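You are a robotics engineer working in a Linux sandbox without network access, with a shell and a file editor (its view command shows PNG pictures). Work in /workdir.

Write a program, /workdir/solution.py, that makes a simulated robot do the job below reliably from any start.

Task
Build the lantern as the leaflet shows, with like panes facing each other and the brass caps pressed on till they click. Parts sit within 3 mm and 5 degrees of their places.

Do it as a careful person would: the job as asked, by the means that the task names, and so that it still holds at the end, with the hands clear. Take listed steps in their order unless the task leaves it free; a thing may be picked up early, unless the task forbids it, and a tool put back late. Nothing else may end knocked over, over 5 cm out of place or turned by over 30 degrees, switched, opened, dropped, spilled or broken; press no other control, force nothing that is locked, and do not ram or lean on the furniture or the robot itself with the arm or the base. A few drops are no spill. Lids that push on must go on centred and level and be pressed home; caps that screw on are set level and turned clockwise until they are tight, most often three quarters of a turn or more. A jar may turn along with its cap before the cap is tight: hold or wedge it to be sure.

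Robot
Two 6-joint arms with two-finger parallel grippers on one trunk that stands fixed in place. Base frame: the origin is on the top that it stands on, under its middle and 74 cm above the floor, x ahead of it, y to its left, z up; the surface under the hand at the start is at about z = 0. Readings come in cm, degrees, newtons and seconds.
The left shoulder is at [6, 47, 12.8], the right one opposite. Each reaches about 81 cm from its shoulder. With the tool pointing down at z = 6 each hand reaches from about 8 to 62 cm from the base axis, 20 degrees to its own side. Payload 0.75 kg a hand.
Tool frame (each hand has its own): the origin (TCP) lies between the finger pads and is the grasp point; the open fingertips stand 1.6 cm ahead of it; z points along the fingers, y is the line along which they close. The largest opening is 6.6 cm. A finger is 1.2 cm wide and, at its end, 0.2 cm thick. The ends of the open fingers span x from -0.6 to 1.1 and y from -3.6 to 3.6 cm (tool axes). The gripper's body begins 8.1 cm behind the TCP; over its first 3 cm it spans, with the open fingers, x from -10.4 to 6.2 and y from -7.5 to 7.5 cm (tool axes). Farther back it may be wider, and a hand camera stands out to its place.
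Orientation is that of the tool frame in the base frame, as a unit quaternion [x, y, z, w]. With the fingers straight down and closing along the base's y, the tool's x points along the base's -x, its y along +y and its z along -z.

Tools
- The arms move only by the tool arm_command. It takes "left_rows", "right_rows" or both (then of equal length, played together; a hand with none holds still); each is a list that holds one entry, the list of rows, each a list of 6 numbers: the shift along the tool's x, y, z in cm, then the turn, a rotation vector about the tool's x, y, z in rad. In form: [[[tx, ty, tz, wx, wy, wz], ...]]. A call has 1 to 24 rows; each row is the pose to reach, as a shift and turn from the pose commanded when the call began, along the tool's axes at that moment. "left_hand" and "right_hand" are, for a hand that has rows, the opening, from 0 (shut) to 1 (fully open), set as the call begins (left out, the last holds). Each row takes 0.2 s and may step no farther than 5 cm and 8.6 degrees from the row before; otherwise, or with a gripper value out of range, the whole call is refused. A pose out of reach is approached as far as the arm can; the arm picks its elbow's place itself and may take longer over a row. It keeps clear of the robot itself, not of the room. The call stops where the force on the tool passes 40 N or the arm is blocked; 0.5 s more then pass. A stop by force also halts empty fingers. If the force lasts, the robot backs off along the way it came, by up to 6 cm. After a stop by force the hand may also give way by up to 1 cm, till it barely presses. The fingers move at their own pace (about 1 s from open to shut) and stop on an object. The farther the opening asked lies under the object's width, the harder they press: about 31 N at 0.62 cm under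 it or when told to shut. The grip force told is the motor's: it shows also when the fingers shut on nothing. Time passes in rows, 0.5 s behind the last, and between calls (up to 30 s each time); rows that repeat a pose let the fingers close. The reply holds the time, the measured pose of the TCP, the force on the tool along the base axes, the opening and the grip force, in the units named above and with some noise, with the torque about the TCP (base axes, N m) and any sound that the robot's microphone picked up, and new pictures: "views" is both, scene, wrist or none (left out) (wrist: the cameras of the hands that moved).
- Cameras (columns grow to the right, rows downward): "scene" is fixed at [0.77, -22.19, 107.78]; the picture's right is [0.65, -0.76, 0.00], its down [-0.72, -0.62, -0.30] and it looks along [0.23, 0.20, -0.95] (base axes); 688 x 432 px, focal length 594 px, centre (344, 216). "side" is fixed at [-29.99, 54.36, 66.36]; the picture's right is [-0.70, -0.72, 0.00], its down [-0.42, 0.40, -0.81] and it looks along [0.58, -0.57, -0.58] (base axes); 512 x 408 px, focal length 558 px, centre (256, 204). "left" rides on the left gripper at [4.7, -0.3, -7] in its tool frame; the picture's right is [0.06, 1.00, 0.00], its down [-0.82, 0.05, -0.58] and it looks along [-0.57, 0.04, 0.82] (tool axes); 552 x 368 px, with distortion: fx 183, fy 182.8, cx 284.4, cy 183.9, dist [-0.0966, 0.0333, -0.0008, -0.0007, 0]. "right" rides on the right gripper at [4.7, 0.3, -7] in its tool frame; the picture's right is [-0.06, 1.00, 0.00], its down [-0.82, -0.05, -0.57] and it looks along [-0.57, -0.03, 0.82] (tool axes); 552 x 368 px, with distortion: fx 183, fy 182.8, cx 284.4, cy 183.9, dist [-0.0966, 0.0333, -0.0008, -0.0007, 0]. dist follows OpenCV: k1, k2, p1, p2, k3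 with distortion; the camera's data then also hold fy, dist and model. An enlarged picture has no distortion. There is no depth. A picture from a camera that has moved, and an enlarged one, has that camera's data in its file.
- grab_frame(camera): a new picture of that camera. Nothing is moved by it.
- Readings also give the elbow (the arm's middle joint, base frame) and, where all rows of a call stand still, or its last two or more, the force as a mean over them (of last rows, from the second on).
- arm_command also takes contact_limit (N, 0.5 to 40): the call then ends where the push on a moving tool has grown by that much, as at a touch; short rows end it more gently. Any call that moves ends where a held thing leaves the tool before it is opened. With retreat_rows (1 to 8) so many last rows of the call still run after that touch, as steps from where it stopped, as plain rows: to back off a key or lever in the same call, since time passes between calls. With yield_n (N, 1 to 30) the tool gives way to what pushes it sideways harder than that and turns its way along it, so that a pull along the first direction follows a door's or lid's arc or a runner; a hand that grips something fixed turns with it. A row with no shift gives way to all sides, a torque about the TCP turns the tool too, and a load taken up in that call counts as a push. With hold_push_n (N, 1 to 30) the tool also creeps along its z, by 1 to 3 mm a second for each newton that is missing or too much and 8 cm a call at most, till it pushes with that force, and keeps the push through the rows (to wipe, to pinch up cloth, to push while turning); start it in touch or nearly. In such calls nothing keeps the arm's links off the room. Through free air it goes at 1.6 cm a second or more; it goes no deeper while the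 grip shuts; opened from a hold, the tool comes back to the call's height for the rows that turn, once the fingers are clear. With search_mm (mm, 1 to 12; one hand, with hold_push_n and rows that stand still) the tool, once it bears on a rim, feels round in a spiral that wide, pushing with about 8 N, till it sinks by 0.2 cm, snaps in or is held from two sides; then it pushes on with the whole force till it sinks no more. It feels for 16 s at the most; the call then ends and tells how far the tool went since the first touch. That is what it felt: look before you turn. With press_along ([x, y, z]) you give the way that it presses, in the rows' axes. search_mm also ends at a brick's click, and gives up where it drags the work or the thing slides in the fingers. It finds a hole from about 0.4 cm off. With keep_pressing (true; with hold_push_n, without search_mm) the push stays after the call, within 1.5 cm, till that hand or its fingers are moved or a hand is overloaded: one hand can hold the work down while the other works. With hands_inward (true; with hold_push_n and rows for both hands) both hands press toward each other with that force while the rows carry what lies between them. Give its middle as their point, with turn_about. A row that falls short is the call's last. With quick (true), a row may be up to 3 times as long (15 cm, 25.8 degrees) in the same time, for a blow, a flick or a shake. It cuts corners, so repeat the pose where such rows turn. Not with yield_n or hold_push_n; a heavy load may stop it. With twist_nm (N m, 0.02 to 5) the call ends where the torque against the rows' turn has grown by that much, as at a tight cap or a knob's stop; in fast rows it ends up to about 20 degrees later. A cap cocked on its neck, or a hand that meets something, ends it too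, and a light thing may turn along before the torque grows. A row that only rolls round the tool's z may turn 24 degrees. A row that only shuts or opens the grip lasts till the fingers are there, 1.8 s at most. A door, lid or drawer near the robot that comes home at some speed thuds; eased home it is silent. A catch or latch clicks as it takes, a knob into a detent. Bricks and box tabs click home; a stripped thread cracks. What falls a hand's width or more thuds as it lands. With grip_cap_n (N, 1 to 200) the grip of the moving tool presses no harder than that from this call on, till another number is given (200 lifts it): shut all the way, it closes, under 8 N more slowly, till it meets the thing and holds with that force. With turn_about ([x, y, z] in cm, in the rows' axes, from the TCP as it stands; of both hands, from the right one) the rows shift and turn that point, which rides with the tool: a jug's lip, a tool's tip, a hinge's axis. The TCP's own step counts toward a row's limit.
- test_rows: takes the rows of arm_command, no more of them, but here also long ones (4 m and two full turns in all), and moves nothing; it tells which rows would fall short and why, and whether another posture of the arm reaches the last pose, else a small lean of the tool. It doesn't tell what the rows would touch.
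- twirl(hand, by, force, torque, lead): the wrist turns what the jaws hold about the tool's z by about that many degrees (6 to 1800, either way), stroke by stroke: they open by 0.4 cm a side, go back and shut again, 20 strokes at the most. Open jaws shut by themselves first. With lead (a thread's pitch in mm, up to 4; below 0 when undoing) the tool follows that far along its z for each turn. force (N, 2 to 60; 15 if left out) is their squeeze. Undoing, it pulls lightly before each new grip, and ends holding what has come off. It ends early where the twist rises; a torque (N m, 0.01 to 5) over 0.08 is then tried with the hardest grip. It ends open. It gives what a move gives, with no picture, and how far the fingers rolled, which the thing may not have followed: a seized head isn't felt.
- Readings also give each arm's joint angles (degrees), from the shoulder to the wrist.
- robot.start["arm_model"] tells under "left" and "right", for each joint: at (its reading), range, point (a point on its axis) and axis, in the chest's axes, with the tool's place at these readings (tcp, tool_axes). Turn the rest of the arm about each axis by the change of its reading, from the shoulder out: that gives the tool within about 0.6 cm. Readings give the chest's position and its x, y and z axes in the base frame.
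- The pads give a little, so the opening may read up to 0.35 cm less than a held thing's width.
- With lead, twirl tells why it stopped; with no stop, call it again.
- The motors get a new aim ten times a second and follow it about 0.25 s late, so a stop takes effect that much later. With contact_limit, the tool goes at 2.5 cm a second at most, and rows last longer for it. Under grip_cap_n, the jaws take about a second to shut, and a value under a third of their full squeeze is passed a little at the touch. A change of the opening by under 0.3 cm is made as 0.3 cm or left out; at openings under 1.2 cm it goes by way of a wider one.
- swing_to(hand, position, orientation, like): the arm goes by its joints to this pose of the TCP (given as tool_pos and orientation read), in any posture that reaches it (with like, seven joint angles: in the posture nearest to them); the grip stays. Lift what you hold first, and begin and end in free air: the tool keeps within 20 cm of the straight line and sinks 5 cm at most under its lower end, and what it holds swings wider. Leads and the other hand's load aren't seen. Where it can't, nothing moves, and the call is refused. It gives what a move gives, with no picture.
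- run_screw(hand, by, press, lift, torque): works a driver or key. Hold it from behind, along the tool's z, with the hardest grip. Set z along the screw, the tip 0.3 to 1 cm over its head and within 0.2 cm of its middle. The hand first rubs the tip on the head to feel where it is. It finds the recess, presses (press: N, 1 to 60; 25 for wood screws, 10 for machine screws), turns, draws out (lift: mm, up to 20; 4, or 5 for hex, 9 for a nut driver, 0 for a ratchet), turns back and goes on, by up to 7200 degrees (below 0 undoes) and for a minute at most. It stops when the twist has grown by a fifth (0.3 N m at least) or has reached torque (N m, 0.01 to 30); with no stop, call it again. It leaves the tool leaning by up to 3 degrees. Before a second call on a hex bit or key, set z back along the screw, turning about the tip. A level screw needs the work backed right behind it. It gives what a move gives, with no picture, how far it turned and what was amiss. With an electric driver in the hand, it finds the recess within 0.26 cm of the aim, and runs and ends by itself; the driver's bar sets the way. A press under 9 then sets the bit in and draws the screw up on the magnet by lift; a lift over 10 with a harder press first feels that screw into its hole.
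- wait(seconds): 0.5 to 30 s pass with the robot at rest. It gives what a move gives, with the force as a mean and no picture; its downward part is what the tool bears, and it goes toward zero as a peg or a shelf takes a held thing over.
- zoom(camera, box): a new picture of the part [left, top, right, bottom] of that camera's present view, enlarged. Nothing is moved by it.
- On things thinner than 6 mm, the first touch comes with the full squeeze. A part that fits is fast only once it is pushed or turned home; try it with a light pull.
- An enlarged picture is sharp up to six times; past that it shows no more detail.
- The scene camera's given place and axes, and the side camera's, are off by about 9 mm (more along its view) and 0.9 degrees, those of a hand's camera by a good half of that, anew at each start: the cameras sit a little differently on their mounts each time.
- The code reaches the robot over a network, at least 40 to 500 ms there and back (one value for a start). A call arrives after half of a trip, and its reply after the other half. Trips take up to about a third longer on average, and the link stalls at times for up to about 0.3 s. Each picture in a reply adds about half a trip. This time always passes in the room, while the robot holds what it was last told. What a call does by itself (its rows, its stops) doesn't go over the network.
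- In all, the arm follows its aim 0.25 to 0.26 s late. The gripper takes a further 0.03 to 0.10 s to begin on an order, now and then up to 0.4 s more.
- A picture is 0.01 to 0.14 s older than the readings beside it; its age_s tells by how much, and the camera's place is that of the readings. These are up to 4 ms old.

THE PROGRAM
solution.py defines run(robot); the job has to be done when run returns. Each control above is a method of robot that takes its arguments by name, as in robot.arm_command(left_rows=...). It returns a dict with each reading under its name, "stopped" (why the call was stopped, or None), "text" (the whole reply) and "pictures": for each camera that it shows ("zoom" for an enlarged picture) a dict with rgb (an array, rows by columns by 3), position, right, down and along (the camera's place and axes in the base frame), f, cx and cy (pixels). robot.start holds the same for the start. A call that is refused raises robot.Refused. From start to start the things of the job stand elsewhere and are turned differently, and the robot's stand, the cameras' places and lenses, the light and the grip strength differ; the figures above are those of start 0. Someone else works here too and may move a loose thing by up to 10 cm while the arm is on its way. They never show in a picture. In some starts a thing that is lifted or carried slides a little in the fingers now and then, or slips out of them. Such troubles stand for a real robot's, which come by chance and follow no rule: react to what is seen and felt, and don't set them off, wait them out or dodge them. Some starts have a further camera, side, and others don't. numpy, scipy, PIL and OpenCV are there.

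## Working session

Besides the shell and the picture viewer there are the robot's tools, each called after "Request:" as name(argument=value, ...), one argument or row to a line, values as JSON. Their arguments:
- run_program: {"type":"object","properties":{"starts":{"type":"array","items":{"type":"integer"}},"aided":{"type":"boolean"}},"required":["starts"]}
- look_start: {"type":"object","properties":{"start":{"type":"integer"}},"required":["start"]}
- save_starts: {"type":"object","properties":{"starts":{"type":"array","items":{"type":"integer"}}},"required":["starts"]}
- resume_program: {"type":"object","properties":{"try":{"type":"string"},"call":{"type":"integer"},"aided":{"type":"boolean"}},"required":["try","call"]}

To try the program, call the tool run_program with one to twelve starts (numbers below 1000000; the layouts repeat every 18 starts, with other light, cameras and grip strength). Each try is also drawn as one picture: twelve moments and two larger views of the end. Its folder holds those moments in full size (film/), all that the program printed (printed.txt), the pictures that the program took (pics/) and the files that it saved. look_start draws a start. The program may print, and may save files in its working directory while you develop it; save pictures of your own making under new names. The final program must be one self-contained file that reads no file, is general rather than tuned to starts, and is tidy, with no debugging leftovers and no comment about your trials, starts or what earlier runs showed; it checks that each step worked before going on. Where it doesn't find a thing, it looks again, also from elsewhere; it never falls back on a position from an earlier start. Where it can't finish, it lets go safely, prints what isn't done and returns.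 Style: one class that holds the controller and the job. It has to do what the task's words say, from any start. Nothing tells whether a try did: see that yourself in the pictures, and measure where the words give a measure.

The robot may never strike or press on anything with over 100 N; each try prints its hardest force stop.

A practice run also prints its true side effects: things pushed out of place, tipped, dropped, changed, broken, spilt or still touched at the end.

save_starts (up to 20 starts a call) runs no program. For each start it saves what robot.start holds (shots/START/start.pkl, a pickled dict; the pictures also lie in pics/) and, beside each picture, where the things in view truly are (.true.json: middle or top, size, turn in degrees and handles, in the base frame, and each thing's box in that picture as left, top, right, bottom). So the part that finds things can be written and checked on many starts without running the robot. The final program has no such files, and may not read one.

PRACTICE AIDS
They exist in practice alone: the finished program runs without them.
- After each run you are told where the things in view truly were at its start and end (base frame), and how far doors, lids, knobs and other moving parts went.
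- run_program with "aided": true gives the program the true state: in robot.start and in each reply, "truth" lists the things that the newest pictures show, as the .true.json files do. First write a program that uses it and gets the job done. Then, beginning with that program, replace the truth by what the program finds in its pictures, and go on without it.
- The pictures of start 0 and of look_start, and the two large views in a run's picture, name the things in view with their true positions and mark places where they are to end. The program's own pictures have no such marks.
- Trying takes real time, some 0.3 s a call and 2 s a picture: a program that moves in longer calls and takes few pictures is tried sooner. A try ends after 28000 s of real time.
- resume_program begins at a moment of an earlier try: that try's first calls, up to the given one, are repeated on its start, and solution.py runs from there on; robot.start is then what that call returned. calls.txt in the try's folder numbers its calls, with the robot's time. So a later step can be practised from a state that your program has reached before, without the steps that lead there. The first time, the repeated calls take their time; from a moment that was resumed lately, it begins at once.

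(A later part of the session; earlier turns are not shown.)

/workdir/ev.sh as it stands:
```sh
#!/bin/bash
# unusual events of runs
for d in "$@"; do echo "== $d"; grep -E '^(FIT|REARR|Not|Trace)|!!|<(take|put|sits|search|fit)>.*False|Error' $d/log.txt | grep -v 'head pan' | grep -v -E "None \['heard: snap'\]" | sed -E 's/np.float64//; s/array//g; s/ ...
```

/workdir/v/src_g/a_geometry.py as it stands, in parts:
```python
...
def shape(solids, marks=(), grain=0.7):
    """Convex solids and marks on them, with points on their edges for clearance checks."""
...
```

Request:
run_program(
  starts=[250,251,253,254,255,256,257,258,260,261,262,263],
)

```text
start 250: the program ran to its end; ended at 1144 s after 595 calls; force stops 0; side effects: none; picture: runs/045_start250/film.png
truly, at the start (base frame, cm): battery candle middle [30.2, -21.1, 4.4], turned -48.0 degrees; grooved post middle [47.0, 33.0, 8.8], turned -90.0 degrees; grooved post middle [47.0, 26.5, 8.8], turned -90.0 degrees; grooved post middle [47.0, 20.0, 8.8], turned -90.0 degrees; grooved post middle [47.0, 13.5, 8.8], turned -90.0 degrees; orange resin pane middle [46.0, -19.5, 6.6], turned 0.0 degrees; teal resin pane middle [46.0, -25.7, 6.6], turned 0.0 degrees; orange resin pane middle [46.0, -31.9, 6.6], turned 0.0 degrees; teal resin pane middle [46.0, -38.1, 6.6], turned 0.0 degrees; lantern top frame middle [33.0, 25.0, 3.0], turned -90.0 degrees; lantern lid middle [22.9, -37.8, 3.2], turned -103.0 degrees; brass cap middle [24.4, -20.9, 2.4], turned 78.0 degrees; brass cap middle [28.5, -3.6, 2.5], turned -45.0 degrees; brass cap middle [41.5, 10.1, 2.4], turned -42.0 degrees; lantern base middle [38.5, -3.0, 2.9], turned -90.0 degrees; lantern parts board middle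 [38.5, -3.0, 1.6], turned -90.0 degrees
truly, at the end (base frame, cm): battery candle middle [38.6, -3.1, 5.5], turned -46.0 degrees; grooved post middle [43.7, -8.1, 9.8], turned 90.0 degrees; grooved post middle [33.6, -8.1, 9.8], turned 0.0 degrees; grooved post middle [33.6, 1.9, 9.8], turned -90.0 degrees; grooved post middle [43.6, 1.9, 9.8], turned -180.0 degrees; orange resin pane middle [38.7, 1.9, 9.4], turned 0.0 degrees; teal resin pane middle [43.6, -3.1, 9.4], turned 90.0 degrees; orange resin pane middle [38.7, -8.1, 9.4], turned 0.0 degrees; teal resin pane middle [33.7, -3.0, 9.4], turned 90.0 degrees; lantern top frame middle [38.6, -3.1, 15.4], turned 90.0 degrees; lantern lid middle [38.7, -3.1, 17.4], turned 73.0 degrees; brass cap middle [33.6, -8.1, 17.1], turned 150.0 degrees; brass cap middle [43.7, -8.1, 17.1], turned 108.0 degrees; brass cap middle [43.6, 1.9, 17.1], turned -61.0 degrees; brass cap middle [33.6, 1.9, 17.1], turned -83.0 degrees; red t-shirt middle [66.8, 37.7, 3.1], its own corners (two of the hem, then the upper outer ends) [[74.5, 38.4, 0.1], [67.3, 37.4, 0.1], [61.7, 47.8, 0.1], [72.2, 30.2, 0.1]], the middle of its top edge [58.3, 40.1, 0.5], 20% lying open
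['The lantern is built.'] snaps 4 cpu 309

start 251: the program ran to its end; ended at 1512 s after 740 calls; force stops 2, the hardest at 50 N; side effects: none; picture: runs/045_start251/film.png
truly, at the start (base frame, cm): battery candle middle [53.0, 17.0, 2.0], turned 93.0 degrees; grooved post middle [42.0, 28.0, 8.8], turned -90.0 degrees; grooved post middle [42.0, 21.5, 8.8], turned -90.0 degrees; grooved post middle [42.0, 15.0, 8.8], turned -90.0 degrees; grooved post middle [42.0, 8.5, 8.8], turned -90.0 degrees; orange resin pane middle [41.0, -24.5, 6.6], turned 0.0 degrees; teal resin pane middle [41.0, -30.7, 6.6], turned 0.0 degrees; orange resin pane middle [41.0, -36.9, 6.6], turned 0.0 degrees; teal resin pane middle [41.0, -43.1, 6.6], turned 0.0 degrees; lantern top frame middle [28.0, 20.0, 3.0], turned -90.0 degrees; lantern lid middle [23.5, -44.0, 3.5], turned 167.0 degrees; brass cap middle [47.4, -4.8, 2.4], turned 162.0 degrees; brass cap middle [28.9, 2.2, 2.5], turned 88.0 degrees; brass cap middle [18.0, -28.0, 0.9], turned -89.0 degrees; brass cap middle [44.7, -11.9, 2.4], turned 14.0 degrees; lantern base middle [33.5, -8.0, 2.9], turned -90.0 degrees
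truly, at the end (base frame, cm): battery candle middle [33.6, -8.0, 5.5], turned 168.0 degrees; grooved post middle [38.6, -13.0, 9.8], turned 90.0 degrees; grooved post middle [28.5, -3.0, 9.8], turned -90.0 degrees; grooved post middle [38.5, -3.0, 9.8], turned 180.0 degrees; grooved post middle [28.5, -13.0, 9.8], turned 0.0 degrees; orange resin pane middle [33.6, -2.9, 9.4], turned 0.0 degrees; teal resin pane middle [38.5, -8.0, 9.4], turned 90.0 degrees; orange resin pane middle [33.6, -13.0, 9.4], turned 0.0 degrees; teal resin pane middle [28.6, -8.1, 9.4], turned 90.0 degrees; lantern top frame middle [33.5, -7.9, 15.4], turned 90.0 degrees; lantern lid middle [33.5, -7.9, 17.4], turned 146.0 degrees; brass cap middle [38.5, -3.0, 17.1], turned 34.0 degrees; brass cap middle [28.5, -3.0, 17.1], turned 74.0 degrees; brass cap middle [38.6, -13.0, 17.1], turned -53.0 degrees; brass cap middle [28.5, -13.0, 17.1], turned 0.0 degrees; red t-shirt middle [61.7, 32.7, 3.1], its own corners (two of the hem, then the upper outer ends) [[69.5, 33.4, 0.1], [62.3, 32.4, 0.1], [56.7, 42.8, 0.1], [67.1, 25.2, 0.1]], the middle of its top edge [53.3, 35.1, 0.5], 20% lying open
['The lantern is built.'] snaps 4 cpu 562

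start 253: the program ran to its end; ended at 1252 s after 672 calls; force stops 0; side effects: none; picture: runs/045_start253/film.png
truly, at the start (base frame, cm): battery candle middle [9.3, -13.3, 3.0], turned -14.0 degrees; grooved post middle [37.0, 33.0, 8.8], turned -90.0 degrees; grooved post middle [37.0, 26.5, 8.8], turned -90.0 degrees; grooved post middle [37.0, 20.0, 8.8], turned -90.0 degrees; grooved post middle [37.0, 13.5, 8.8], turned -90.0 degrees; orange resin pane middle [36.0, -19.5, 6.6], turned 0.0 degrees; teal resin pane middle [36.0, -25.7, 6.6], turned 0.0 degrees; orange resin pane middle [36.0, -31.9, 6.6], turned 0.0 degrees; teal resin pane middle [36.0, -38.1, 6.6], turned 0.0 degrees; lantern top frame middle [23.0, 25.0, 3.0], turned -90.0 degrees; lantern lid middle [23.7, -19.0, 3.5], turned 32.0 degrees; brass cap middle [37.4, -45.2, 1.0], turned -5.0 degrees; brass cap middle [14.3, -4.9, 2.4], turned -22.0 degrees; brass cap middle [28.4, 7.9, 2.4], turned 81.0 degrees; brass cap middle [15.6, -27.4, 2.4], turned 86.0 degrees; lantern base middle [28.5, -3.0, 2.9], turned -90.0 degrees
truly, at the end (base frame, cm): battery candle middle [28.5, -2.9, 5.5], turned 7.0 degrees; grooved post middle [23.5, 2.0, 9.8], turned -91.0 degrees; grooved post middle [33.5, 2.0, 9.8], turned -180.0 degrees; grooved post middle [33.5, -8.0, 9.8], turned 90.0 degrees; grooved post middle [23.5, -8.0, 9.8], turned 0.0 degrees; orange resin pane middle [28.5, 2.0, 9.4], turned 0.0 degrees; teal resin pane middle [33.5, -3.0, 9.4], turned 90.0 degrees; orange resin pane middle [28.5, -8.0, 9.4], turned 0.0 degrees; teal resin pane middle [23.5, -3.0, 9.4], turned 90.0 degrees; lantern top frame middle [28.5, -2.9, 15.4], turned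 90.0 degrees; lantern lid middle [28.6, -2.9, 17.4], turned 114.0 degrees; brass cap middle [33.5, -8.0, 17.1], turned 45.0 degrees; brass cap middle [23.5, 2.0, 17.1], turned -13.0 degrees; brass cap middle [33.5, 2.0, 17.1], turned -97.0 degrees; brass cap middle [23.5, -8.0, 17.1], turned -167.0 degrees; red t-shirt middle [56.7, 37.7, 3.1], its own corners (two of the hem, then the upper outer ends) [[64.5, 38.4, 0.1], [57.3, 37.4, 0.1], [51.6, 47.8, 0.1], [62.1, 30.2, 0.1]], the middle of its top edge [48.3, 40.1, 0.5], 20% lying open
['The lantern is built.'] snaps 4 cpu 332

start 254: the program ran to its end; ended at 1273 s after 605 calls; force stops 0; side effects: none; picture: runs/045_start254/film.png
truly, at the start (base frame, cm): battery candle middle [25.6, -19.0, 4.5], turned 174.0 degrees; grooved post middle [42.0, 28.0, 8.8], turned -90.0 degrees; grooved post middle [42.0, 21.5, 8.8], turned -90.0 degrees; grooved post middle [42.0, 15.0, 8.8], turned -90.0 degrees; grooved post middle [42.0, 8.5, 8.8], turned -90.0 degrees; orange resin pane middle [41.0, -24.5, 6.6], turned 0.0 degrees; teal resin pane middle [41.0, -30.7, 6.6], turned 0.0 degrees; orange resin pane middle [41.0, -36.9, 6.6], turned 0.0 degrees; teal resin pane middle [41.0, -43.1, 6.6], turned 0.0 degrees; lantern top frame middle [28.0, 20.0, 3.0], turned -90.0 degrees; lantern lid middle [20.3, -38.4, 3.5], turned 41.0 degrees; brass cap middle [14.7, -1.4, 1.0], turned 13.0 degrees; brass cap middle [30.1, -34.3, 2.4], turned 71.0 degrees; brass cap middle [50.9, -35.5, 1.0], turned -23.0 degrees; brass cap middle [43.7, -18.6, 2.4], turned 43.0 degrees; lantern base middle [33.5, -8.0, 2.9], turned -90.0 degrees
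truly, at the end (base frame, cm): battery candle middle [33.5, -7.9, 5.5], turned 172.0 degrees; grooved post middle [38.5, -13.0, 9.8], turned 90.0 degrees; grooved post middle [28.5, -3.0, 9.8], turned -90.0 degrees; grooved post middle [38.5, -3.0, 9.8], turned -180.0 degrees; grooved post middle [28.5, -13.0, 9.8], turned -1.0 degrees; orange resin pane middle [33.5, -3.0, 9.4], turned 0.0 degrees; teal resin pane middle [38.6, -8.0, 9.4], turned 90.0 degrees; orange resin pane middle [33.5, -13.0, 9.4], turned 0.0 degrees; teal resin pane middle [28.5, -8.0, 9.4], turned 90.0 degrees; lantern top frame middle [33.5, -8.0, 15.4], turned 90.0 degrees; lantern lid middle [33.6, -8.0, 17.4], turned -82.0 degrees; brass cap middle [28.5, -3.0, 17.1], turned 58.0 degrees; brass cap middle [28.5, -13.0, 17.1], turned -166.0 degrees; brass cap middle [38.5, -13.0, 17.1], turned 8.0 degrees; brass cap middle [38.5, -3.0, 17.1], turned -28.0 degrees; red t-shirt middle [61.8, 32.7, 3.1], its own corners (two of the hem, then the upper outer ends) [[69.5, 33.4, 0.1], [62.3, 32.4, 0.1], [56.7, 42.8, 0.1], [67.2, 25.2, 0.1]], the middle of its top edge [53.3, 35.1, 0.5], 20% lying open
['The lantern is built.'] snaps 4 cpu 306

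start 255: the program ran to its end; ended at 1443 s after 667 calls; force stops 0; side effects: none; picture: runs/045_start255/film.png
truly, at the start (base frame, cm): battery candle middle [15.1, -25.4, 3.0], turned 6.0 degrees; grooved post middle [42.0, 28.0, 8.8], turned -90.0 degrees; grooved post middle [42.0, 21.5, 8.8], turned -90.0 degrees; grooved post middle [42.0, 15.0, 8.8], turned -90.0 degrees; grooved post middle [42.0, 8.5, 8.8], turned -90.0 degrees; orange resin pane middle [41.0, -24.5, 6.6], turned 0.0 degrees; teal resin pane middle [41.0, -30.7, 6.6], turned 0.0 degrees; orange resin pane middle [41.0, -36.9, 6.6], turned 0.0 degrees; teal resin pane middle [41.0, -43.1, 6.6], turned 0.0 degrees; lantern top frame middle [28.0, 20.0, 3.0], turned -90.0 degrees; lantern lid middle [23.5, -35.4, 3.5], turned -80.0 degrees; brass cap middle [47.3, -17.1, 2.4], turned 148.0 degrees; brass cap middle [42.9, -53.4, 0.9], turned -2.0 degrees; brass cap middle [21.8, -8.3, 2.4], turned 104.0 degrees; brass cap middle [50.2, -33.7, 1.0], turned -104.0 degrees; lantern base middle [33.5, -8.0, 2.9], turned -90.0 degrees
truly, at the end (base frame, cm): battery candle middle [33.5, -7.9, 5.5], turned 36.0 degrees; grooved post middle [38.5, -13.0, 9.8], turned 89.0 degrees; grooved post middle [28.5, -3.0, 9.8], turned -90.0 degrees; grooved post middle [38.5, -3.0, 9.8], turned -180.0 degrees; grooved post middle [28.5, -13.0, 9.8], turned 0.0 degrees; orange resin pane middle [33.6, -3.0, 9.4], turned 0.0 degrees; teal resin pane middle [38.6, -7.9, 9.4], turned 90.0 degrees; orange resin pane middle [33.6, -13.0, 9.4], turned 1.0 degrees; teal resin pane middle [28.6, -8.0, 9.4], turned 90.0 degrees; lantern top frame middle [33.6, -8.0, 15.4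], turned -180.0 degrees; lantern lid middle [33.5, -8.0, 17.4], turned 37.0 degrees; brass cap middle [38.5, -13.0, 17.1], turned -31.0 degrees; brass cap middle [28.5, -3.0, 17.1], turned -156.0 degrees; brass cap middle [38.5, -3.0, 17.1], turned 130.0 degrees; brass cap middle [28.5, -13.0, 17.1], turned 115.0 degrees; teal pen blank middle [65.5, 54.0, 1.0], turned 90.0 degrees
['The lantern is built.'] snaps 4 cpu 363

start 256: the program ran to its end; ended at 1041 s after 564 calls; force stops 0; side effects: none; picture: runs/045_start256/film.png
truly, at the start (base frame, cm): battery candle middle [28.6, 13.2, 4.4], turned 110.0 degrees; grooved post middle [37.0, 33.0, 8.8], turned -90.0 degrees; grooved post middle [37.0, 26.5, 8.8], turned -90.0 degrees; grooved post middle [37.0, 20.0, 8.8], turned -90.0 degrees; grooved post middle [37.0, 13.5, 8.8], turned -90.0 degrees; orange resin pane middle [36.0, -19.5, 6.6], turned 0.0 degrees; teal resin pane middle [36.0, -25.7, 6.6], turned 0.0 degrees; orange resin pane middle [36.0, -31.9, 6.6], turned 0.0 degrees; teal resin pane middle [36.0, -38.1, 6.6], turned 0.0 degrees; lantern top frame middle [23.0, 25.0, 3.0], turned -90.0 degrees; lantern lid middle [19.4, -29.5, 3.5], turned -6.0 degrees; brass cap middle [39.8, -3.5, 2.4], turned -162.0 degrees; brass cap middle [12.6, -27.1, 1.0], turned -61.0 degrees; brass cap middle [26.7, -40.1, 2.4], turned 89.0 degrees; lantern base middle [28.5, -3.0, 2.9], turned -90.0 degrees; lantern parts board middle [28.5, -3.0, 1.6], turned -90.0 degrees
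truly, at the end (base frame, cm): battery candle middle [28.5, -3.1, 5.5], turned 76.0 degrees; grooved post middle [23.5, 2.0, 9.8], turned -90.0 degrees; grooved post middle [33.5, 2.0, 9.8], turned 180.0 degrees; grooved post middle [33.5, -8.0, 9.8], turned 90.0 degrees; grooved post middle [23.5, -8.0, 9.8], turned 0.0 degrees; orange resin pane middle [28.5, 2.0, 9.4], turned 0.0 degrees; teal resin pane middle [33.4, -3.0, 9.4], turned 90.0 degrees; orange resin pane middle [28.5, -7.9, 9.4], turned 0.0 degrees; teal resin pane middle [23.5, -3.0, 9.4], turned 90.0 degrees; lantern top frame middle [28.5, -3.0, 15.4], turned -90.0 degrees; lantern lid middle [28.4, -2.9, 17.4], turned -17.0 degrees; brass cap middle [33.5, -8.0, 17.1], turned 166.0 degrees; brass cap middle [33.5, 2.0, 17.1], turned -165.0 degrees; brass cap middle [23.5, 2.0, 17.1], turned 80.0 degrees; brass cap middle [23.5, -8.0, 17.1], turned 91.0 degrees; red t-shirt middle [56.8, 37.7, 3.1], its own corners (two of the hem, then the upper outer ends) [[64.5, 38.4, 0.1], [57.3, 37.4, 0.1], [51.7, 47.8, 0.1], [62.2, 30.2, 0.1]], the middle of its top edge [48.3, 40.1, 0.5], 20% lying open
['The lantern is built.'] snaps 4 cpu 322

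start 257: the program ran to its end; ended at 1270 s after 683 calls; force stops 0; side effects: none; picture: runs/045_start257/film.png
truly, at the start (base frame, cm): battery candle middle [8.0, -6.5, 2.0], turned -95.0 degrees; grooved post middle [37.0, 33.0, 8.8], turned -90.0 degrees; grooved post middle [37.0, 26.5, 8.8], turned -90.0 degrees; grooved post middle [37.0, 20.0, 8.8], turned -90.0 degrees; grooved post middle [37.0, 13.5, 8.8], turned -90.0 degrees; orange resin pane middle [36.0, -19.5, 6.6], turned 0.0 degrees; teal resin pane middle [36.0, -25.7, 6.6], turned 0.0 degrees; orange resin pane middle [36.0, -31.9, 6.6], turned 0.0 degrees; teal resin pane middle [36.0, -38.1, 6.6], turned 0.0 degrees; lantern top frame middle [23.0, 25.0, 3.0], turned -90.0 degrees; lantern lid middle [12.0, -26.9, 2.9], turned -174.0 degrees; brass cap middle [29.5, 11.5, 2.4], turned -91.0 degrees; brass cap middle [23.2, -26.8, 2.4], turned 150.0 degrees; brass cap middle [39.0, 4.0, 2.4], turned -52.0 degrees; brass cap middle [18.2, -5.8, 2.5], turned -21.0 degrees; lantern base middle [28.5, -3.0, 2.9], turned -90.0 degrees
truly, at the end (base frame, cm): battery candle middle [28.6, -3.0, 5.5], turned 28.0 degrees; grooved post middle [23.5, 2.0, 9.8], turned -90.0 degrees; grooved post middle [33.5, -8.0, 9.8], turned 90.0 degrees; grooved post middle [33.5, 2.0, 9.8], turned 179.0 degrees; grooved post middle [23.5, -8.0, 9.8], turned 0.0 degrees; orange resin pane middle [28.5, 2.0, 9.4], turned 0.0 degrees; teal resin pane middle [33.5, -3.0, 9.4], turned 90.0 degrees; orange resin pane middle [28.6, -8.0, 9.4], turned 0.0 degrees; teal resin pane middle [23.5, -2.9, 9.4], turned 90.0 degrees; lantern top frame middle [28.5, -3.0, 15.4], turned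 90.0 degrees; lantern lid middle [28.5, -3.0, 17.4], turned 168.0 degrees; brass cap middle [33.5, 2.0, 17.1], turned -44.0 degrees; brass cap middle [33.5, -8.0, 17.1], turned -25.0 degrees; brass cap middle [23.6, 2.0, 17.2], turned 118.0 degrees; brass cap middle [23.5, -8.0, 17.1], turned 12.0 degrees; red t-shirt middle [56.7, 37.7, 3.1], its own corners (two of the hem, then the upper outer ends) [[64.5, 38.4, 0.1], [57.3, 37.4, 0.1], [51.6, 47.8, 0.1], [62.1, 30.2, 0.1]], the middle of its top edge [48.3, 40.1, 0.5], 20% lying open
['The lantern is built.'] snaps 4 cpu 449

start 258: the program ran to its end; ended at 1119 s after 564 calls; force stops 0; side effects: none; picture: runs/045_start258/film.png
truly, at the start (base frame, cm): battery candle middle [28.3, 6.3, 4.4], turned 30.0 degrees; grooved post middle [42.0, 28.0, 8.8], turned -90.0 degrees; grooved post middle [42.0, 21.5, 8.8], turned -90.0 degrees; grooved post middle [42.0, 15.0, 8.8], turned -90.0 degrees; grooved post middle [42.0, 8.5, 8.8], turned -90.0 degrees; orange resin pane middle [41.0, -24.5, 6.6], turned 0.0 degrees; teal resin pane middle [41.0, -30.7, 6.6], turned 0.0 degrees; orange resin pane middle [41.0, -36.9, 6.6], turned 0.0 degrees; teal resin pane middle [41.0, -43.1, 6.6], turned 0.0 degrees; lantern top frame middle [28.0, 20.0, 3.0], turned -90.0 degrees; lantern lid middle [28.9, -39.8, 3.5], turned -56.0 degrees; brass cap middle [47.6, -39.4, 2.4], turned -97.0 degrees; brass cap middle [17.4, -5.2, 1.0], turned -121.0 degrees; brass cap middle [44.4, -5.0, 2.4], turned 99.0 degrees; brass cap middle [23.0, -13.3, 2.4], turned 17.0 degrees; lantern base middle [33.5, -8.0, 2.9], turned -90.0 degrees
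truly, at the end (base frame, cm): battery candle middle [33.6, -7.9, 5.5], turned 31.0 degrees; grooved post middle [38.5, -13.0, 9.8], turned 90.0 degrees; grooved post middle [28.5, -3.0, 9.8], turned -90.0 degrees; grooved post middle [38.5, -3.0, 9.8], turned 180.0 degrees; grooved post middle [28.5, -13.0, 9.8], turned 0.0 degrees; orange resin pane middle [33.6, -3.0, 9.4], turned 0.0 degrees; teal resin pane middle [38.5, -7.9, 9.4], turned 90.0 degrees; orange resin pane middle [33.5, -13.0, 9.4], turned 0.0 degrees; teal resin pane middle [28.6, -8.0, 9.4], turned 90.0 degrees; lantern top frame middle [33.5, -8.0, 15.4], turned 90.0 degrees; lantern lid middle [33.6, -8.1, 17.4], turned 127.0 degrees; brass cap middle [38.5, -3.0, 17.1], turned 111.0 degrees; brass cap middle [28.5, -13.0, 17.1], turned -105.0 degrees; brass cap middle [38.5, -13.0, 17.1], turned -120.0 degrees; brass cap middle [28.5, -3.0, 17.1], turned 51.0 degrees; red t-shirt middle [61.8, 32.7, 3.1], its own corners (two of the hem, then the upper outer ends) [[69.5, 33.4, 0.1], [62.3, 32.4, 0.1], [56.7, 42.8, 0.1], [67.2, 25.2, 0.1]], the middle of its top edge [53.3, 35.1, 0.5], 20% lying open
['The lantern is built.'] snaps 4 cpu 333

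start 260: the program ran to its end; ended at 1113 s after 558 calls; force stops 0; side effects: none; picture: runs/045_start260/film.png
truly, at the start (base frame, cm): battery candle middle [14.2, -16.1, 4.4], turned -111.0 degrees; grooved post middle [37.0, 28.0, 8.8], turned -90.0 degrees; grooved post middle [37.0, 21.5, 8.8], turned -90.0 degrees; grooved post middle [37.0, 15.0, 8.8], turned -90.0 degrees; grooved post middle [37.0, 8.5, 8.8], turned -90.0 degrees; orange resin pane middle [36.0, -24.5, 6.6], turned 0.0 degrees; teal resin pane middle [36.0, -30.7, 6.6], turned 0.0 degrees; orange resin pane middle [36.0, -36.9, 6.6], turned 0.0 degrees; teal resin pane middle [36.0, -43.1, 6.6], turned 0.0 degrees; lantern top frame middle [23.0, 20.0, 3.0], turned -90.0 degrees; lantern lid middle [11.8, -33.3, 2.9], turned -169.0 degrees; brass cap middle [45.6, -36.3, 1.0], turned 120.0 degrees; brass cap middle [29.0, -32.7, 2.4], turned -44.0 degrees; brass cap middle [29.4, 10.7, 2.4], turned -47.0 degrees; brass cap middle [17.9, -9.8, 2.4], turned -1.0 degrees; lantern base middle [28.5, -8.0, 2.9], turned -90.0 degrees
truly, at the end (base frame, cm): battery candle middle [28.5, -7.9, 5.5], turned -109.0 degrees; grooved post middle [23.5, -13.0, 9.8], turned 0.0 degrees; grooved post middle [23.5, -3.0, 9.8], turned -90.0 degrees; grooved post middle [33.5, -3.0, 9.8], turned -179.0 degrees; grooved post middle [33.5, -13.0, 9.8], turned 90.0 degrees; orange resin pane middle [28.5, -3.0, 9.4], turned 0.0 degrees; teal resin pane middle [33.5, -8.0, 9.4], turned 90.0 degrees; orange resin pane middle [28.6, -13.0, 9.4], turned 0.0 degrees; teal resin pane middle [23.5, -8.1, 9.4], turned 90.0 degrees; lantern top frame middle [28.5, -7.9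, 15.4], turned 90.0 degrees; lantern lid middle [28.6, -7.9, 17.4], turned 47.0 degrees; brass cap middle [23.5, -13.0, 17.1], turned 148.0 degrees; brass cap middle [33.5, -13.0, 17.1], turned 123.0 degrees; brass cap middle [23.5, -3.0, 17.1], turned 2.0 degrees; brass cap middle [33.5, -3.0, 17.1], turned 80.0 degrees; red t-shirt middle [56.8, 32.7, 3.1], its own corners (two of the hem, then the upper outer ends) [[64.5, 33.4, 0.1], [57.3, 32.4, 0.1], [51.7, 42.8, 0.1], [62.2, 25.2, 0.1]], the middle of its top edge [48.3, 35.1, 0.5], 20% lying open
['The lantern is built.'] snaps 4 cpu 331

start 261: the program ran to its end; ended at 1121 s after 589 calls; force stops 0; side effects: none; picture: runs/045_start261/film.png
truly, at the start (base frame, cm): battery candle middle [10.1, 3.4, 3.0], turned -49.0 degrees; grooved post middle [37.0, 33.0, 8.8], turned -90.0 degrees; grooved post middle [37.0, 26.5, 8.8], turned -90.0 degrees; grooved post middle [37.0, 20.0, 8.8], turned -90.0 degrees; grooved post middle [37.0, 13.5, 8.8], turned -90.0 degrees; orange resin pane middle [36.0, -19.5, 6.6], turned 0.0 degrees; teal resin pane middle [36.0, -25.7, 6.6], turned 0.0 degrees; orange resin pane middle [36.0, -31.9, 6.6], turned 0.0 degrees; teal resin pane middle [36.0, -38.1, 6.6], turned 0.0 degrees; lantern top frame middle [23.0, 25.0, 3.0], turned -90.0 degrees; lantern lid middle [24.5, -37.9, 3.5], turned -144.0 degrees; brass cap middle [22.0, -22.6, 2.4], turned 14.0 degrees; brass cap middle [12.2, -17.5, 1.0], turned -13.0 degrees; brass cap middle [18.0, -0.9, 2.4], turned 6.0 degrees; brass cap middle [36.2, -44.8, 1.0], turned 125.0 degrees; lantern base middle [28.5, -3.0, 2.9], turned -90.0 degrees
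truly, at the end (base frame, cm): battery candle middle [28.5, -2.9, 5.5], turned -31.0 degrees; grooved post middle [23.5, 2.1, 9.8], turned -90.0 degrees; grooved post middle [33.5, 2.0, 9.8], turned 180.0 degrees; grooved post middle [33.5, -7.9, 9.8], turned 90.0 degrees; grooved post middle [23.5, -8.0, 9.8], turned 0.0 degrees; orange resin pane middle [28.5, 2.1, 9.4], turned 0.0 degrees; teal resin pane middle [33.6, -2.9, 9.4], turned 90.0 degrees; orange resin pane middle [28.4, -7.9, 9.4], turned 0.0 degrees; teal resin pane middle [23.5, -2.9, 9.4], turned 90.0 degrees; lantern top frame middle [28.5, -2.9, 15.4], turned 90.0 degrees; lantern lid middle [28.5, -2.9, 17.4], turned -111.0 degrees; brass cap middle [33.5, -7.9, 17.1], turned -90.0 degrees; brass cap middle [23.5, 2.1, 17.1], turned -135.0 degrees; brass cap middle [33.5, 2.0, 17.1], turned 67.0 degrees; brass cap middle [23.5, -8.0, 17.1], turned 64.0 degrees; red t-shirt middle [56.7, 37.7, 3.1], its own corners (two of the hem, then the upper outer ends) [[64.5, 38.4, 0.1], [57.3, 37.4, 0.1], [51.6, 47.8, 0.1], [62.1, 30.2, 0.1]], the middle of its top edge [48.3, 40.1, 0.5], 20% lying open
['The lantern is built.'] snaps 4 cpu 293

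start 262: the program ran to its end; ended at 1231 s after 563 calls; force stops 0; side effects: none; picture: runs/045_start262/film.png
truly, at the start (base frame, cm): battery candle middle [27.9, 13.6, 4.4], turned 134.0 degrees; grooved post middle [37.0, 33.0, 8.8], turned -90.0 degrees; grooved post middle [37.0, 26.5, 8.8], turned -90.0 degrees; grooved post middle [37.0, 20.0, 8.8], turned -90.0 degrees; grooved post middle [37.0, 13.5, 8.8], turned -90.0 degrees; orange resin pane middle [36.0, -19.5, 6.6], turned 0.0 degrees; teal resin pane middle [36.0, -25.7, 6.6], turned 0.0 degrees; orange resin pane middle [36.0, -31.9, 6.6], turned 0.0 degrees; teal resin pane middle [36.0, -38.1, 6.6], turned 0.0 degrees; lantern top frame middle [23.0, 25.0, 3.0], turned -90.0 degrees; lantern lid middle [11.1, -31.5, 2.8], turned 86.0 degrees; brass cap middle [39.1, 5.6, 2.4], turned 177.0 degrees; brass cap middle [9.1, -18.8, 0.9], turned -79.0 degrees; brass cap middle [21.0, -42.2, 2.4], turned 147.0 degrees; brass cap middle [46.3, -26.7, 1.0], turned -75.0 degrees; lantern base middle [28.5, -3.0, 2.9], turned -90.0 degrees
truly, at the end (base frame, cm): battery candle middle [28.5, -3.0, 5.5], turned -151.0 degrees; grooved post middle [23.5, 2.0, 9.8], turned -89.0 degrees; grooved post middle [33.5, -8.0, 9.8], turned 90.0 degrees; grooved post middle [33.5, 2.0, 9.8], turned -180.0 degrees; grooved post middle [23.5, -8.0, 9.8], turned 0.0 degrees; orange resin pane middle [28.5, 2.0, 9.4], turned 0.0 degrees; teal resin pane middle [33.5, -3.0, 9.4], turned 90.0 degrees; orange resin pane middle [28.4, -8.0, 9.4], turned 0.0 degrees; teal resin pane middle [23.5, -3.1, 9.4], turned 90.0 degrees; lantern top frame middle [28.5, -3.0, 15.4],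 turned 90.0 degrees; lantern lid middle [28.5, -3.1, 17.4], turned -9.0 degrees; brass cap middle [23.5, 2.0, 17.1], turned 165.0 degrees; brass cap middle [33.5, 2.0, 17.1], turned -8.0 degrees; brass cap middle [23.5, -8.0, 17.1], turned 163.0 degrees; brass cap middle [33.5, -8.0, 17.1], turned 29.0 degrees; red t-shirt middle [56.7, 37.7, 3.1], its own corners (two of the hem, then the upper outer ends) [[64.5, 38.4, 0.1], [57.3, 37.4, 0.1], [51.6, 47.8, 0.1], [62.1, 30.2, 0.1]], the middle of its top edge [48.3, 40.1, 0.5], 20% lying open
['The lantern is built.'] snaps 4 cpu 255

start 263: the program ran to its end; ended at 1240 s after 534 calls; force stops 0; side effects: none; picture: runs/045_start263/film.png
truly, at the start (base frame, cm): battery candle middle [21.6, -2.1, 4.4], turned -148.0 degrees; grooved post middle [42.0, 33.0, 8.8], turned -90.0 degrees; grooved post middle [42.0, 26.5, 8.8], turned -90.0 degrees; grooved post middle [42.0, 20.0, 8.8], turned -90.0 degrees; grooved post middle [42.0, 13.5, 8.8], turned -90.0 degrees; orange resin pane middle [41.0, -19.5, 6.6], turned 0.0 degrees; teal resin pane middle [41.0, -25.7, 6.6], turned 0.0 degrees; orange resin pane middle [41.0, -31.9, 6.6], turned 0.0 degrees; teal resin pane middle [41.0, -38.1, 6.6], turned 0.0 degrees; lantern top frame middle [28.0, 25.0, 3.0], turned -90.0 degrees; lantern lid middle [13.6, -14.6, 2.1], turned 97.0 degrees; brass cap middle [45.7, -45.0, 1.0], turned -135.0 degrees; brass cap middle [33.8, -30.6, 2.4], turned 174.0 degrees; brass cap middle [36.3, -13.1, 2.5], turned -126.0 degrees; brass cap middle [49.5, -32.0, 1.0], turned -111.0 degrees; lantern base middle [33.5, -3.0, 2.9], turned -90.0 degrees
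truly, at the end (base frame, cm): battery candle middle [33.5, -2.9, 5.5], turned -121.0 degrees; grooved post middle [28.5, 2.0, 9.8], turned -90.0 degrees; grooved post middle [38.5, -8.0, 9.8], turned 91.0 degrees; grooved post middle [28.5, -8.0, 9.8], turned 1.0 degrees; grooved post middle [38.5, 2.1, 9.8], turned -180.0 degrees; orange resin pane middle [33.5, 2.0, 9.4], turned 0.0 degrees; teal resin pane middle [38.5, -2.9, 9.4], turned 90.0 degrees; orange resin pane middle [33.5, -8.0, 9.4], turned 0.0 degrees; teal resin pane middle [28.5, -2.9, 9.4], turned 90.0 degrees; lantern top frame middle [33.6, -3.0, 15.4], turned 90.0 degrees; lantern lid middle [33.5, -2.9, 17.4], turned -53.0 degrees; brass cap middle [38.5, -8.0, 17.1], turned -22.0 degrees; brass cap middle [28.5, -8.0, 17.1], turned -160.0 degrees; brass cap middle [38.5, 2.1, 17.1], turned -180.0 degrees; brass cap middle [28.5, 2.0, 17.1], turned 100.0 degrees; red t-shirt middle [61.7, 37.7, 3.1], its own corners (two of the hem, then the upper outer ends) [[69.5, 38.4, 0.1], [62.3, 37.4, 0.1], [56.6, 47.8, 0.1], [67.1, 30.2, 0.1]], the middle of its top edge [53.3, 40.1, 0.5], 20% lying open
['The lantern is built.'] snaps 4 cpu 252
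```

```bash
cd /workdir && ./ev.sh runs/045_*; awk '/REARRANGE cap \[-14\.[45]/{f=1} f{print; n++} n>50{exit}' runs/045_start251/log.txt | cut -c1-180
```

```text
== runs/045_start250
  [post]REARRANGE post [ 8.5 36. 3.2] [ 8.5 36. 3.2] [0. 0. 1.] left
== runs/045_start251
  [candle]REARRANGE candle [16.56 24.94 2.01] [ 0. 16. 3.4] [-1. 0. 0.
  [candle]REARRANGE cap [13.92 3.24 1.46] [ -2. -14. 1.4] [0. 0. 1.] r
  [candle]REARRANGE cap [11.24 -3.88 1.52] [-10. -14. 1.4] [0. 0. 1.] 
  [post]REARRANGE post [ 8.5 36. 3.2] [ 8.5 36. 3.2] [0. 0. 1.] left
  [cap]REARRANGE cap [-14.51 -19.98 0.84] [-10. -14. 1.4] [0. 0. 1.
  [cap] !! t=1299 stopped in row 1 (right hand): the force on the tool passed its limit at 50 N (the r
  [cap] <take> t=1249..1303 -> False
  [cap]REARRANGE cap [-14.53 -20.09 0.85] [-10. -14. 1.4] [0. 0. 1.
  [cap] !! t=1355 stopped in row 14 (right hand): the force on the tool passed its limit at 42 N (the 
== runs/045_start253
== runs/045_start254
  [post]REARRANGE post [ 8.5 36. 3.2] [ 8.5 36. 3.2] [0. 0. 1.] left
== runs/045_start255
  [post]REARRANGE post [ 8.5 36. 3.2] [ 8.5 36. 3.2] [0. 0. 1.] left
== runs/045_start256
  [candle]REARRANGE cap [11.36 -0.47 1.5 ] [-18. -18. 0.] [0. 0. 1.] r
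== runs/045_start257
  [candle]REARRANGE candle [-17.6 -3.7 1.97] [-6. 16. 3.4] [-1. 0. 0.]
  [candle] <sits> t=234..234 -> False
  [candle]REARRANGE cap [10.52 7.04 1.51] [-6. 16. 1.4] [0. 0. 1.] lef
== runs/045_start258
  [candle]REARRANGE cap [10.95 3.02 1.48] [-10. -26. 1.4] [0. 0. 1.] r
  [post]REARRANGE post [ 8.5 36. 3.2] [ 8.5 36. 3.2] [0. 0. 1.] left
== runs/045_start260
  [cap] <take> t=891..900 -> False
== runs/045_start261
== runs/045_start262
  [cap] !! t=943 None ["right hand out of reach, approached as far as the arm can: row 4 (row 4: the a
  [cap] <take> t=927..946 -> False
== runs/045_start263
REARRANGE cap [-14.51 -19.98   0.84] [-10.  -14.    1.4] [0. 0. 1.] right 8.62 [-0.   -0.72 -0.69]
  <travel> t=1249..1293 cpu 0.6 -> True
  [164] t=1293 right 0.50/358 d0.15 | cap 0.61/33 [-0.02  0.01 -0.01 -0.02  0.08 -0.38]
   inspect cap 0.61 0.84
  <settle> t=1293..1295 cpu 0.0 -> 0.1496477068575032
  <settle> t=1295..1298 cpu 0.0 -> 0.22469865495586466
  !! t=1299 stopped in row 1 (right hand): the force on the tool passed its limit at 50 N (the readings are from after the stop); the commanded pose is now the measured one ['stopp
   shut 3.77
  <take> t=1249..1303 cpu 1.1 -> False
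  <post_hand> t=1303..1306 cpu 0.6 -> True
  [165] t=1306 scene 0.82/90 d0.27 side 0.74/137 d0.04 right 0.69/267 d0.14 | 
   likeliest cap 1 score 0.97 tint 0.82 [-15.52 -20.1    0.9 ] [-1.   -0.01  0.04] ['scene', 'side', 'right']
   likeliest cap 14 score 0.99 tint 0.84 [-15.53 -20.1    0.92] [-1.   -0.01  0.06] ['scene', 'side', 'right']
   likeliest cap 1 score 0.97 tint 0.84 [-15.53 -20.1    0.92] [-1.   -0.01  0.06] ['scene', 'side', 'right']
  <examine> t=1303..1306 cpu 3.5 -> True
  <search> t=1303..1306 cpu 3.5 -> True
FIT cap [-14.53 -20.09   0.85] ('right', np.float64(4.51), array([ 0.19, -0.96, -0.21]), array([-0.04,  0.2 , -0.98]))
REARRANGE cap [-14.53 -20.09   0.85] [-10.  -14.    1.4] [0. 0. 1.] right 8.23 [ 0.02 -0.72 -0.69]
  <travel> t=1306..1345 cpu 0.3 -> True
  [169] t=1345 right 0.76/204 d0.08 | cap 0.60/37 [-0.03 -0.06 -0.01 -0.05 -0.23  0.16]
   inspect cap 0.60 0.96
  <settle> t=1345..1347 cpu 0.0 -> 0.0658136908891387
  <settle> t=1347..1349 cpu 0.0 -> 0.06296925581438512
   shut 1.7
  <take> t=1306..1350 cpu 0.7 -> True
  !! t=1355 stopped in row 14 (right hand): the force on the tool passed its limit at 42 N (the readings are from after the stop); the commanded pose is now the measured one ['stop
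  <travel> t=1352..1356 cpu 0.2 -> False
  <travel> t=1356..1360 cpu 0.5 -> True
  <post_hand> t=1360..1372 cpu 1.1 -> True
  [170] t=1372 left 0.57/119 d0.11 right 0.70/202 d0.10 side 0.63/274 d0.02 | cap 0.44/118 [ 0.11 -0.08  0.08 -0.56 -0.96  0.03]
  [171] t=1372 left 0.59/122 d0.10 right 0.74/203 d0.10 side 0.66/267 d0.04 | cap 0.52/119 [  0.52  -0.34   0.11  -6.77 -12.39   0.28]
  <settle> t=1372..1376 cpu 0.0 -> 0.13983757522632181
  <settle> t=1376..1377 cpu 0.0 -> 0.07301198697806989
  [172] t=1377 left 0.67/107 d0.10 right 0.70/194 d0.12 scene 0.66/403 d0.55 | cap 0.58/133 [ 0.06  0.01 -0.03  0.05 -0.61 -0.01]
  <settle> t=1377..1379 cpu 0.0 -> 0.06012597983949378
   entered [ 0.02  0.01 -1.07] [-2.3 -1.7  3. ]
  [173] t=1382 left 0.71/99 d0.08 right 0.71/188 d0.07 scene 0.64/411 d0.56 | cap 0.55/125 [-0.03 -0.02 -0.12  0.56  1.14  0.01]
   down [0.1  0.05 0.07] [ 5.1 -0.6  8.9]
  <put> t=1352..1382 cpu 4.8 -> True
  [174] t=1388 left 0.68/394 d0.13 right 0.71/255 d0.15 scene 0.67/403 d0.58 side 0.78/325 d0.07 | cap 0.70/148 [0.24 0.01 0.06 0.01 0.3  0.06]
   sits cap 0.70 [ 0.24  0.01  0.06  0.01  0.3  -0.  ]
  <sits> t=1388..1388 cpu 1.3 -> True
FIT cap [ -9.76 -13.99   1.46] ('right', np.float64(0.81), array([ 0., -0., -1.]), array([-0.71,  0.7 , -0.  ]))
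  <travel> t=1388..1411 cpu 1.0 -> True
  [175] t=1411 right 0.69/156 d0.13 | cap 0.64/34 [-0.02 -0.03 -0.01 -0.07  0.37 -0.01]
   inspect cap 0.64 0.96
  <settle> t=1411..1413 cpu 0.0 -> 0.03757489612802468
  <settle> t=1413..1414 cpu 0.0 -> 0.03436273960661041
   shut 1.68
  <take> t=1388..1416 cpu 1.4 -> True
  <travel> t=1418..1430 cpu 0.6 -> True
```

```bash
cd /workdir && ls runs/045_start251/film runs/045_start251/st | tr '\n' ' '; ls runs/045_start251/pics | tail -40 | tr '\n' ' '; awk '$2>1292 && $2<1362' runs/045_start251/calls.txt | tr '\n' ';'; grep -A3 -B3 '!! t=943' runs/045_start262/log.txt | cut -c1-500; grep -B12 -A12 '<take> t=891..900' runs/045_start260/log.txt | cut -c1-160
```

```text
runs/045_start251/film: 00_0s.png 01_52s.png 02_90s.png 03_146s.png 04_246s.png 05_364s.png 06_474s.png 07_652s.png 08_896s.png 09_1169s.png 10_1297s.png 11_1512s.png  runs/045_start251/st: 0064.pkl 0200.pkl 0268.pkl 0303.pkl 0337.pkl 0366.pkl 0399.pkl 0432.pkl 0463.pkl 0495.pkl 0534.pkl 0565.pkl 0594.pkl 0624.pkl 0702.pkl 0740.pkl 729_zoom.json 729_zoom.png 738_zoom.json 738_zoom.png 739_zoom.json 739_zoom.png 740_zoom.json 740_zoom.png 743_zoom.json 743_zoom.png 744_zoom.json 744_zoom.png 745_zoom.json 745_zoom.png 757_zoom.json 757_zoom.png 768_zoom.json 768_zoom.png 769_zoom.json 769_zoom.png 770_zoom.json 770_zoom.png 774_zoom.json 774_zoom.png 775_zoom.json 775_zoom.png 776_zoom.json 776_zoom.png 783_zoom.json 783_zoom.png 784_zoom.json 784_zoom.png 785_zoom.json 785_zoom.png 789_zoom.json 789_zoom.png 790_zoom.json 790_zoom.png 791_zoom.json 791_zoom.png 627 1292.7 s arm_command;628 1292.8 s zoom;629 1294.7 s arm_command;630 1296.3 s arm_command;631 1297.3 s arm_command;632 1298.3 s arm_command;633 1299.2 s arm_command;634 1300.0 s swing_to;635 1301.2 s arm_command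;636 1302.8 s arm_command;637 1302.9 s zoom;638 1303.1 s zoom;639 1306.5 s arm_command;640 1306.6 s zoom;641 1342.1 s arm_command;642 1345.0 s arm_command;643 1345.1 s zoom;644 1346.8 s arm_command;645 1348.6 s arm_command;646 1350.2 s arm_command;647 1352.0 s arm_command;648 1355.4 s arm_command;649 1356.3 s swing_to;650 1360.4 s arm_command;  [108] t=938 right 0.68/194 d0.05 | cap 0.79/30 [-0.02  0.01 -0.01  0.73 -0.12  0.02]
   inspect cap 0.79 0.96
  <settle> t=938..941 cpu 0.0 -> 0.04846429376101349
  !! t=943 None ["right hand out of reach, approached as far as the arm can: row 4 (row 4: the arm would meet the robot's body; short by 0.7 cm and 0.0 degrees)"]
  <settle> t=941..944 cpu 0.0 -> inf
  <take> t=927..946 cpu 0.9 -> False
  <post_hand> t=946..950 cpu 0.9 -> True
   press 6 [ 5.12 -4.85 16.28] [ 5.8  7.  17.7]
   press 9 [ 5.1  -4.86 16.27] [ 3.   3.8 16.9]
  !! t=886 None ['heard: snap']
   press 12 [ 5.05 -4.97 16.17] [-2.8 -1.7 12.5]
  <press> t=883..887 cpu 0.0 -> None
  <put> t=854..887 cpu 3.6 -> True
  <fit> t=836..891 cpu 7.0 -> True
STATE 442 t=891
FIT cap [ 0.91 18.69  1.47] ('left', np.float64(1.32), array([ 0.18, -0.18, -0.97]), array([-0.68,  0.69, -0.26]))
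  <travel> t=891..900 cpu 0.2 -> True
  [139] t=900 left 0.56/425 d0.18 | cap 0.05/28 [ 0.18  0.12  0.   -0.08  0.15 -0.  ]
   inspect cap 0.05 0.00
  <take> t=891..900 cpu 0.5 -> False
  <post_hand> t=900..906 cpu 0.4 -> True
  [140] t=906 side 0.45/215 d0.24 left 0.53/538 d0.04 | 
   likeliest cap 1 score 0.07 tint 0.00 [ 0.65 18.2   2.48] [-0.01  0.01  1.  ] ['side', 'left']
   likeliest cap 14 score 0.08 tint 0.00 [ 0.7  18.16  2.59] [0.01 0.01 1.  ] ['side', 'left']
   likeliest cap 1 score 0.09 tint 0.00 [ 0.72 18.13  2.59] [0.01 0.02 1.  ] ['side', 'left']
  <examine> t=900..906 cpu 1.8 -> False
  <travel> t=906..912 cpu 0.1 -> True
  <travel> t=912..916 cpu 0.1 -> True
  [144] t=916 scene 0.64/789 d0.77 | 
  [145] t=916 scene 0.64/1026 d0.80 | 
  [146] t=916 scene 0.64/955 d0.65 | 
  [147] t=916 side 0.72/463 d0.23 | 
```

```bash
cd /workdir && python3 -c "
import cv2,numpy as np
c=cv2.imread('runs/045_start251/film/10_1297s.png')
c=cv2.resize(c[160:400,60:400],None,fx=3,fy=3,interpolation=cv2.INTER_CUBIC)
ims=[c,cv2.imread('runs/045_start251/ov/165.jpg'),cv2.imread('runs/045_start251/ov/171.jpg')]
W=max(i.shape[1] for i in ims)
pad=lambda i: cv2.copyMakeBorder(i,0,0,0,W-i.shape[1],0)
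cv2.imwrite('v/c251.png',np.vstack([pad(i) for i in ims]))
"; cat t31.py | head -40
```

```text
exec(open('mock.py').read())
def load(f):
    me=LanternBuilder.__new__(LanternBuilder); vars(me).update(pickle.load(open(f,'rb'))); return me
def show(p,me,part):
    if not p: print(None); return
    T=p.start@p.grasp; b=me.arm_bodies(p.arm,me.solve(p.arm,T),HANDLING[part.kind].wide); c=me.arm_bodies(p.arm,me.solve(p.arm,T),HANDLING[part.kind].width)
    print(p.arm.name,round(p.cost,2),'z',T[:3,2].round(2),'y',T[:3,1].round(2),'tcp',T[:3,3],'finger gap',round(least_gap(b[4:],me.without(part),3),2),round(least_gap(c[4:],me.without(part),3),2))
me=load('runs/043_start238/st/0499.pkl')
cap=min(me.caps,key=lambda c:np.linalg.norm(c.T[:2,3]-(-15.9,-24.1))); show(me.plan_to(cap,me.pin_site(cap,(1,1))),me,cap)
me=load('runs/043_start239/st/0107.pkl'); c=me.candle; c.lost=False
if not any(b is c for b in me.bodies): me.bodies.append(c)
print(c.T)
site=me.site(c,lambda: me.base.T@at(0,0,1)); show(me.plan_to(c,site),me,c)
me.carry=lambda part,plan,stop:(show(plan,me,part),print(stop.where()))
t=time.time(); print(me.rearrange(c,site),time.time()-t)
```

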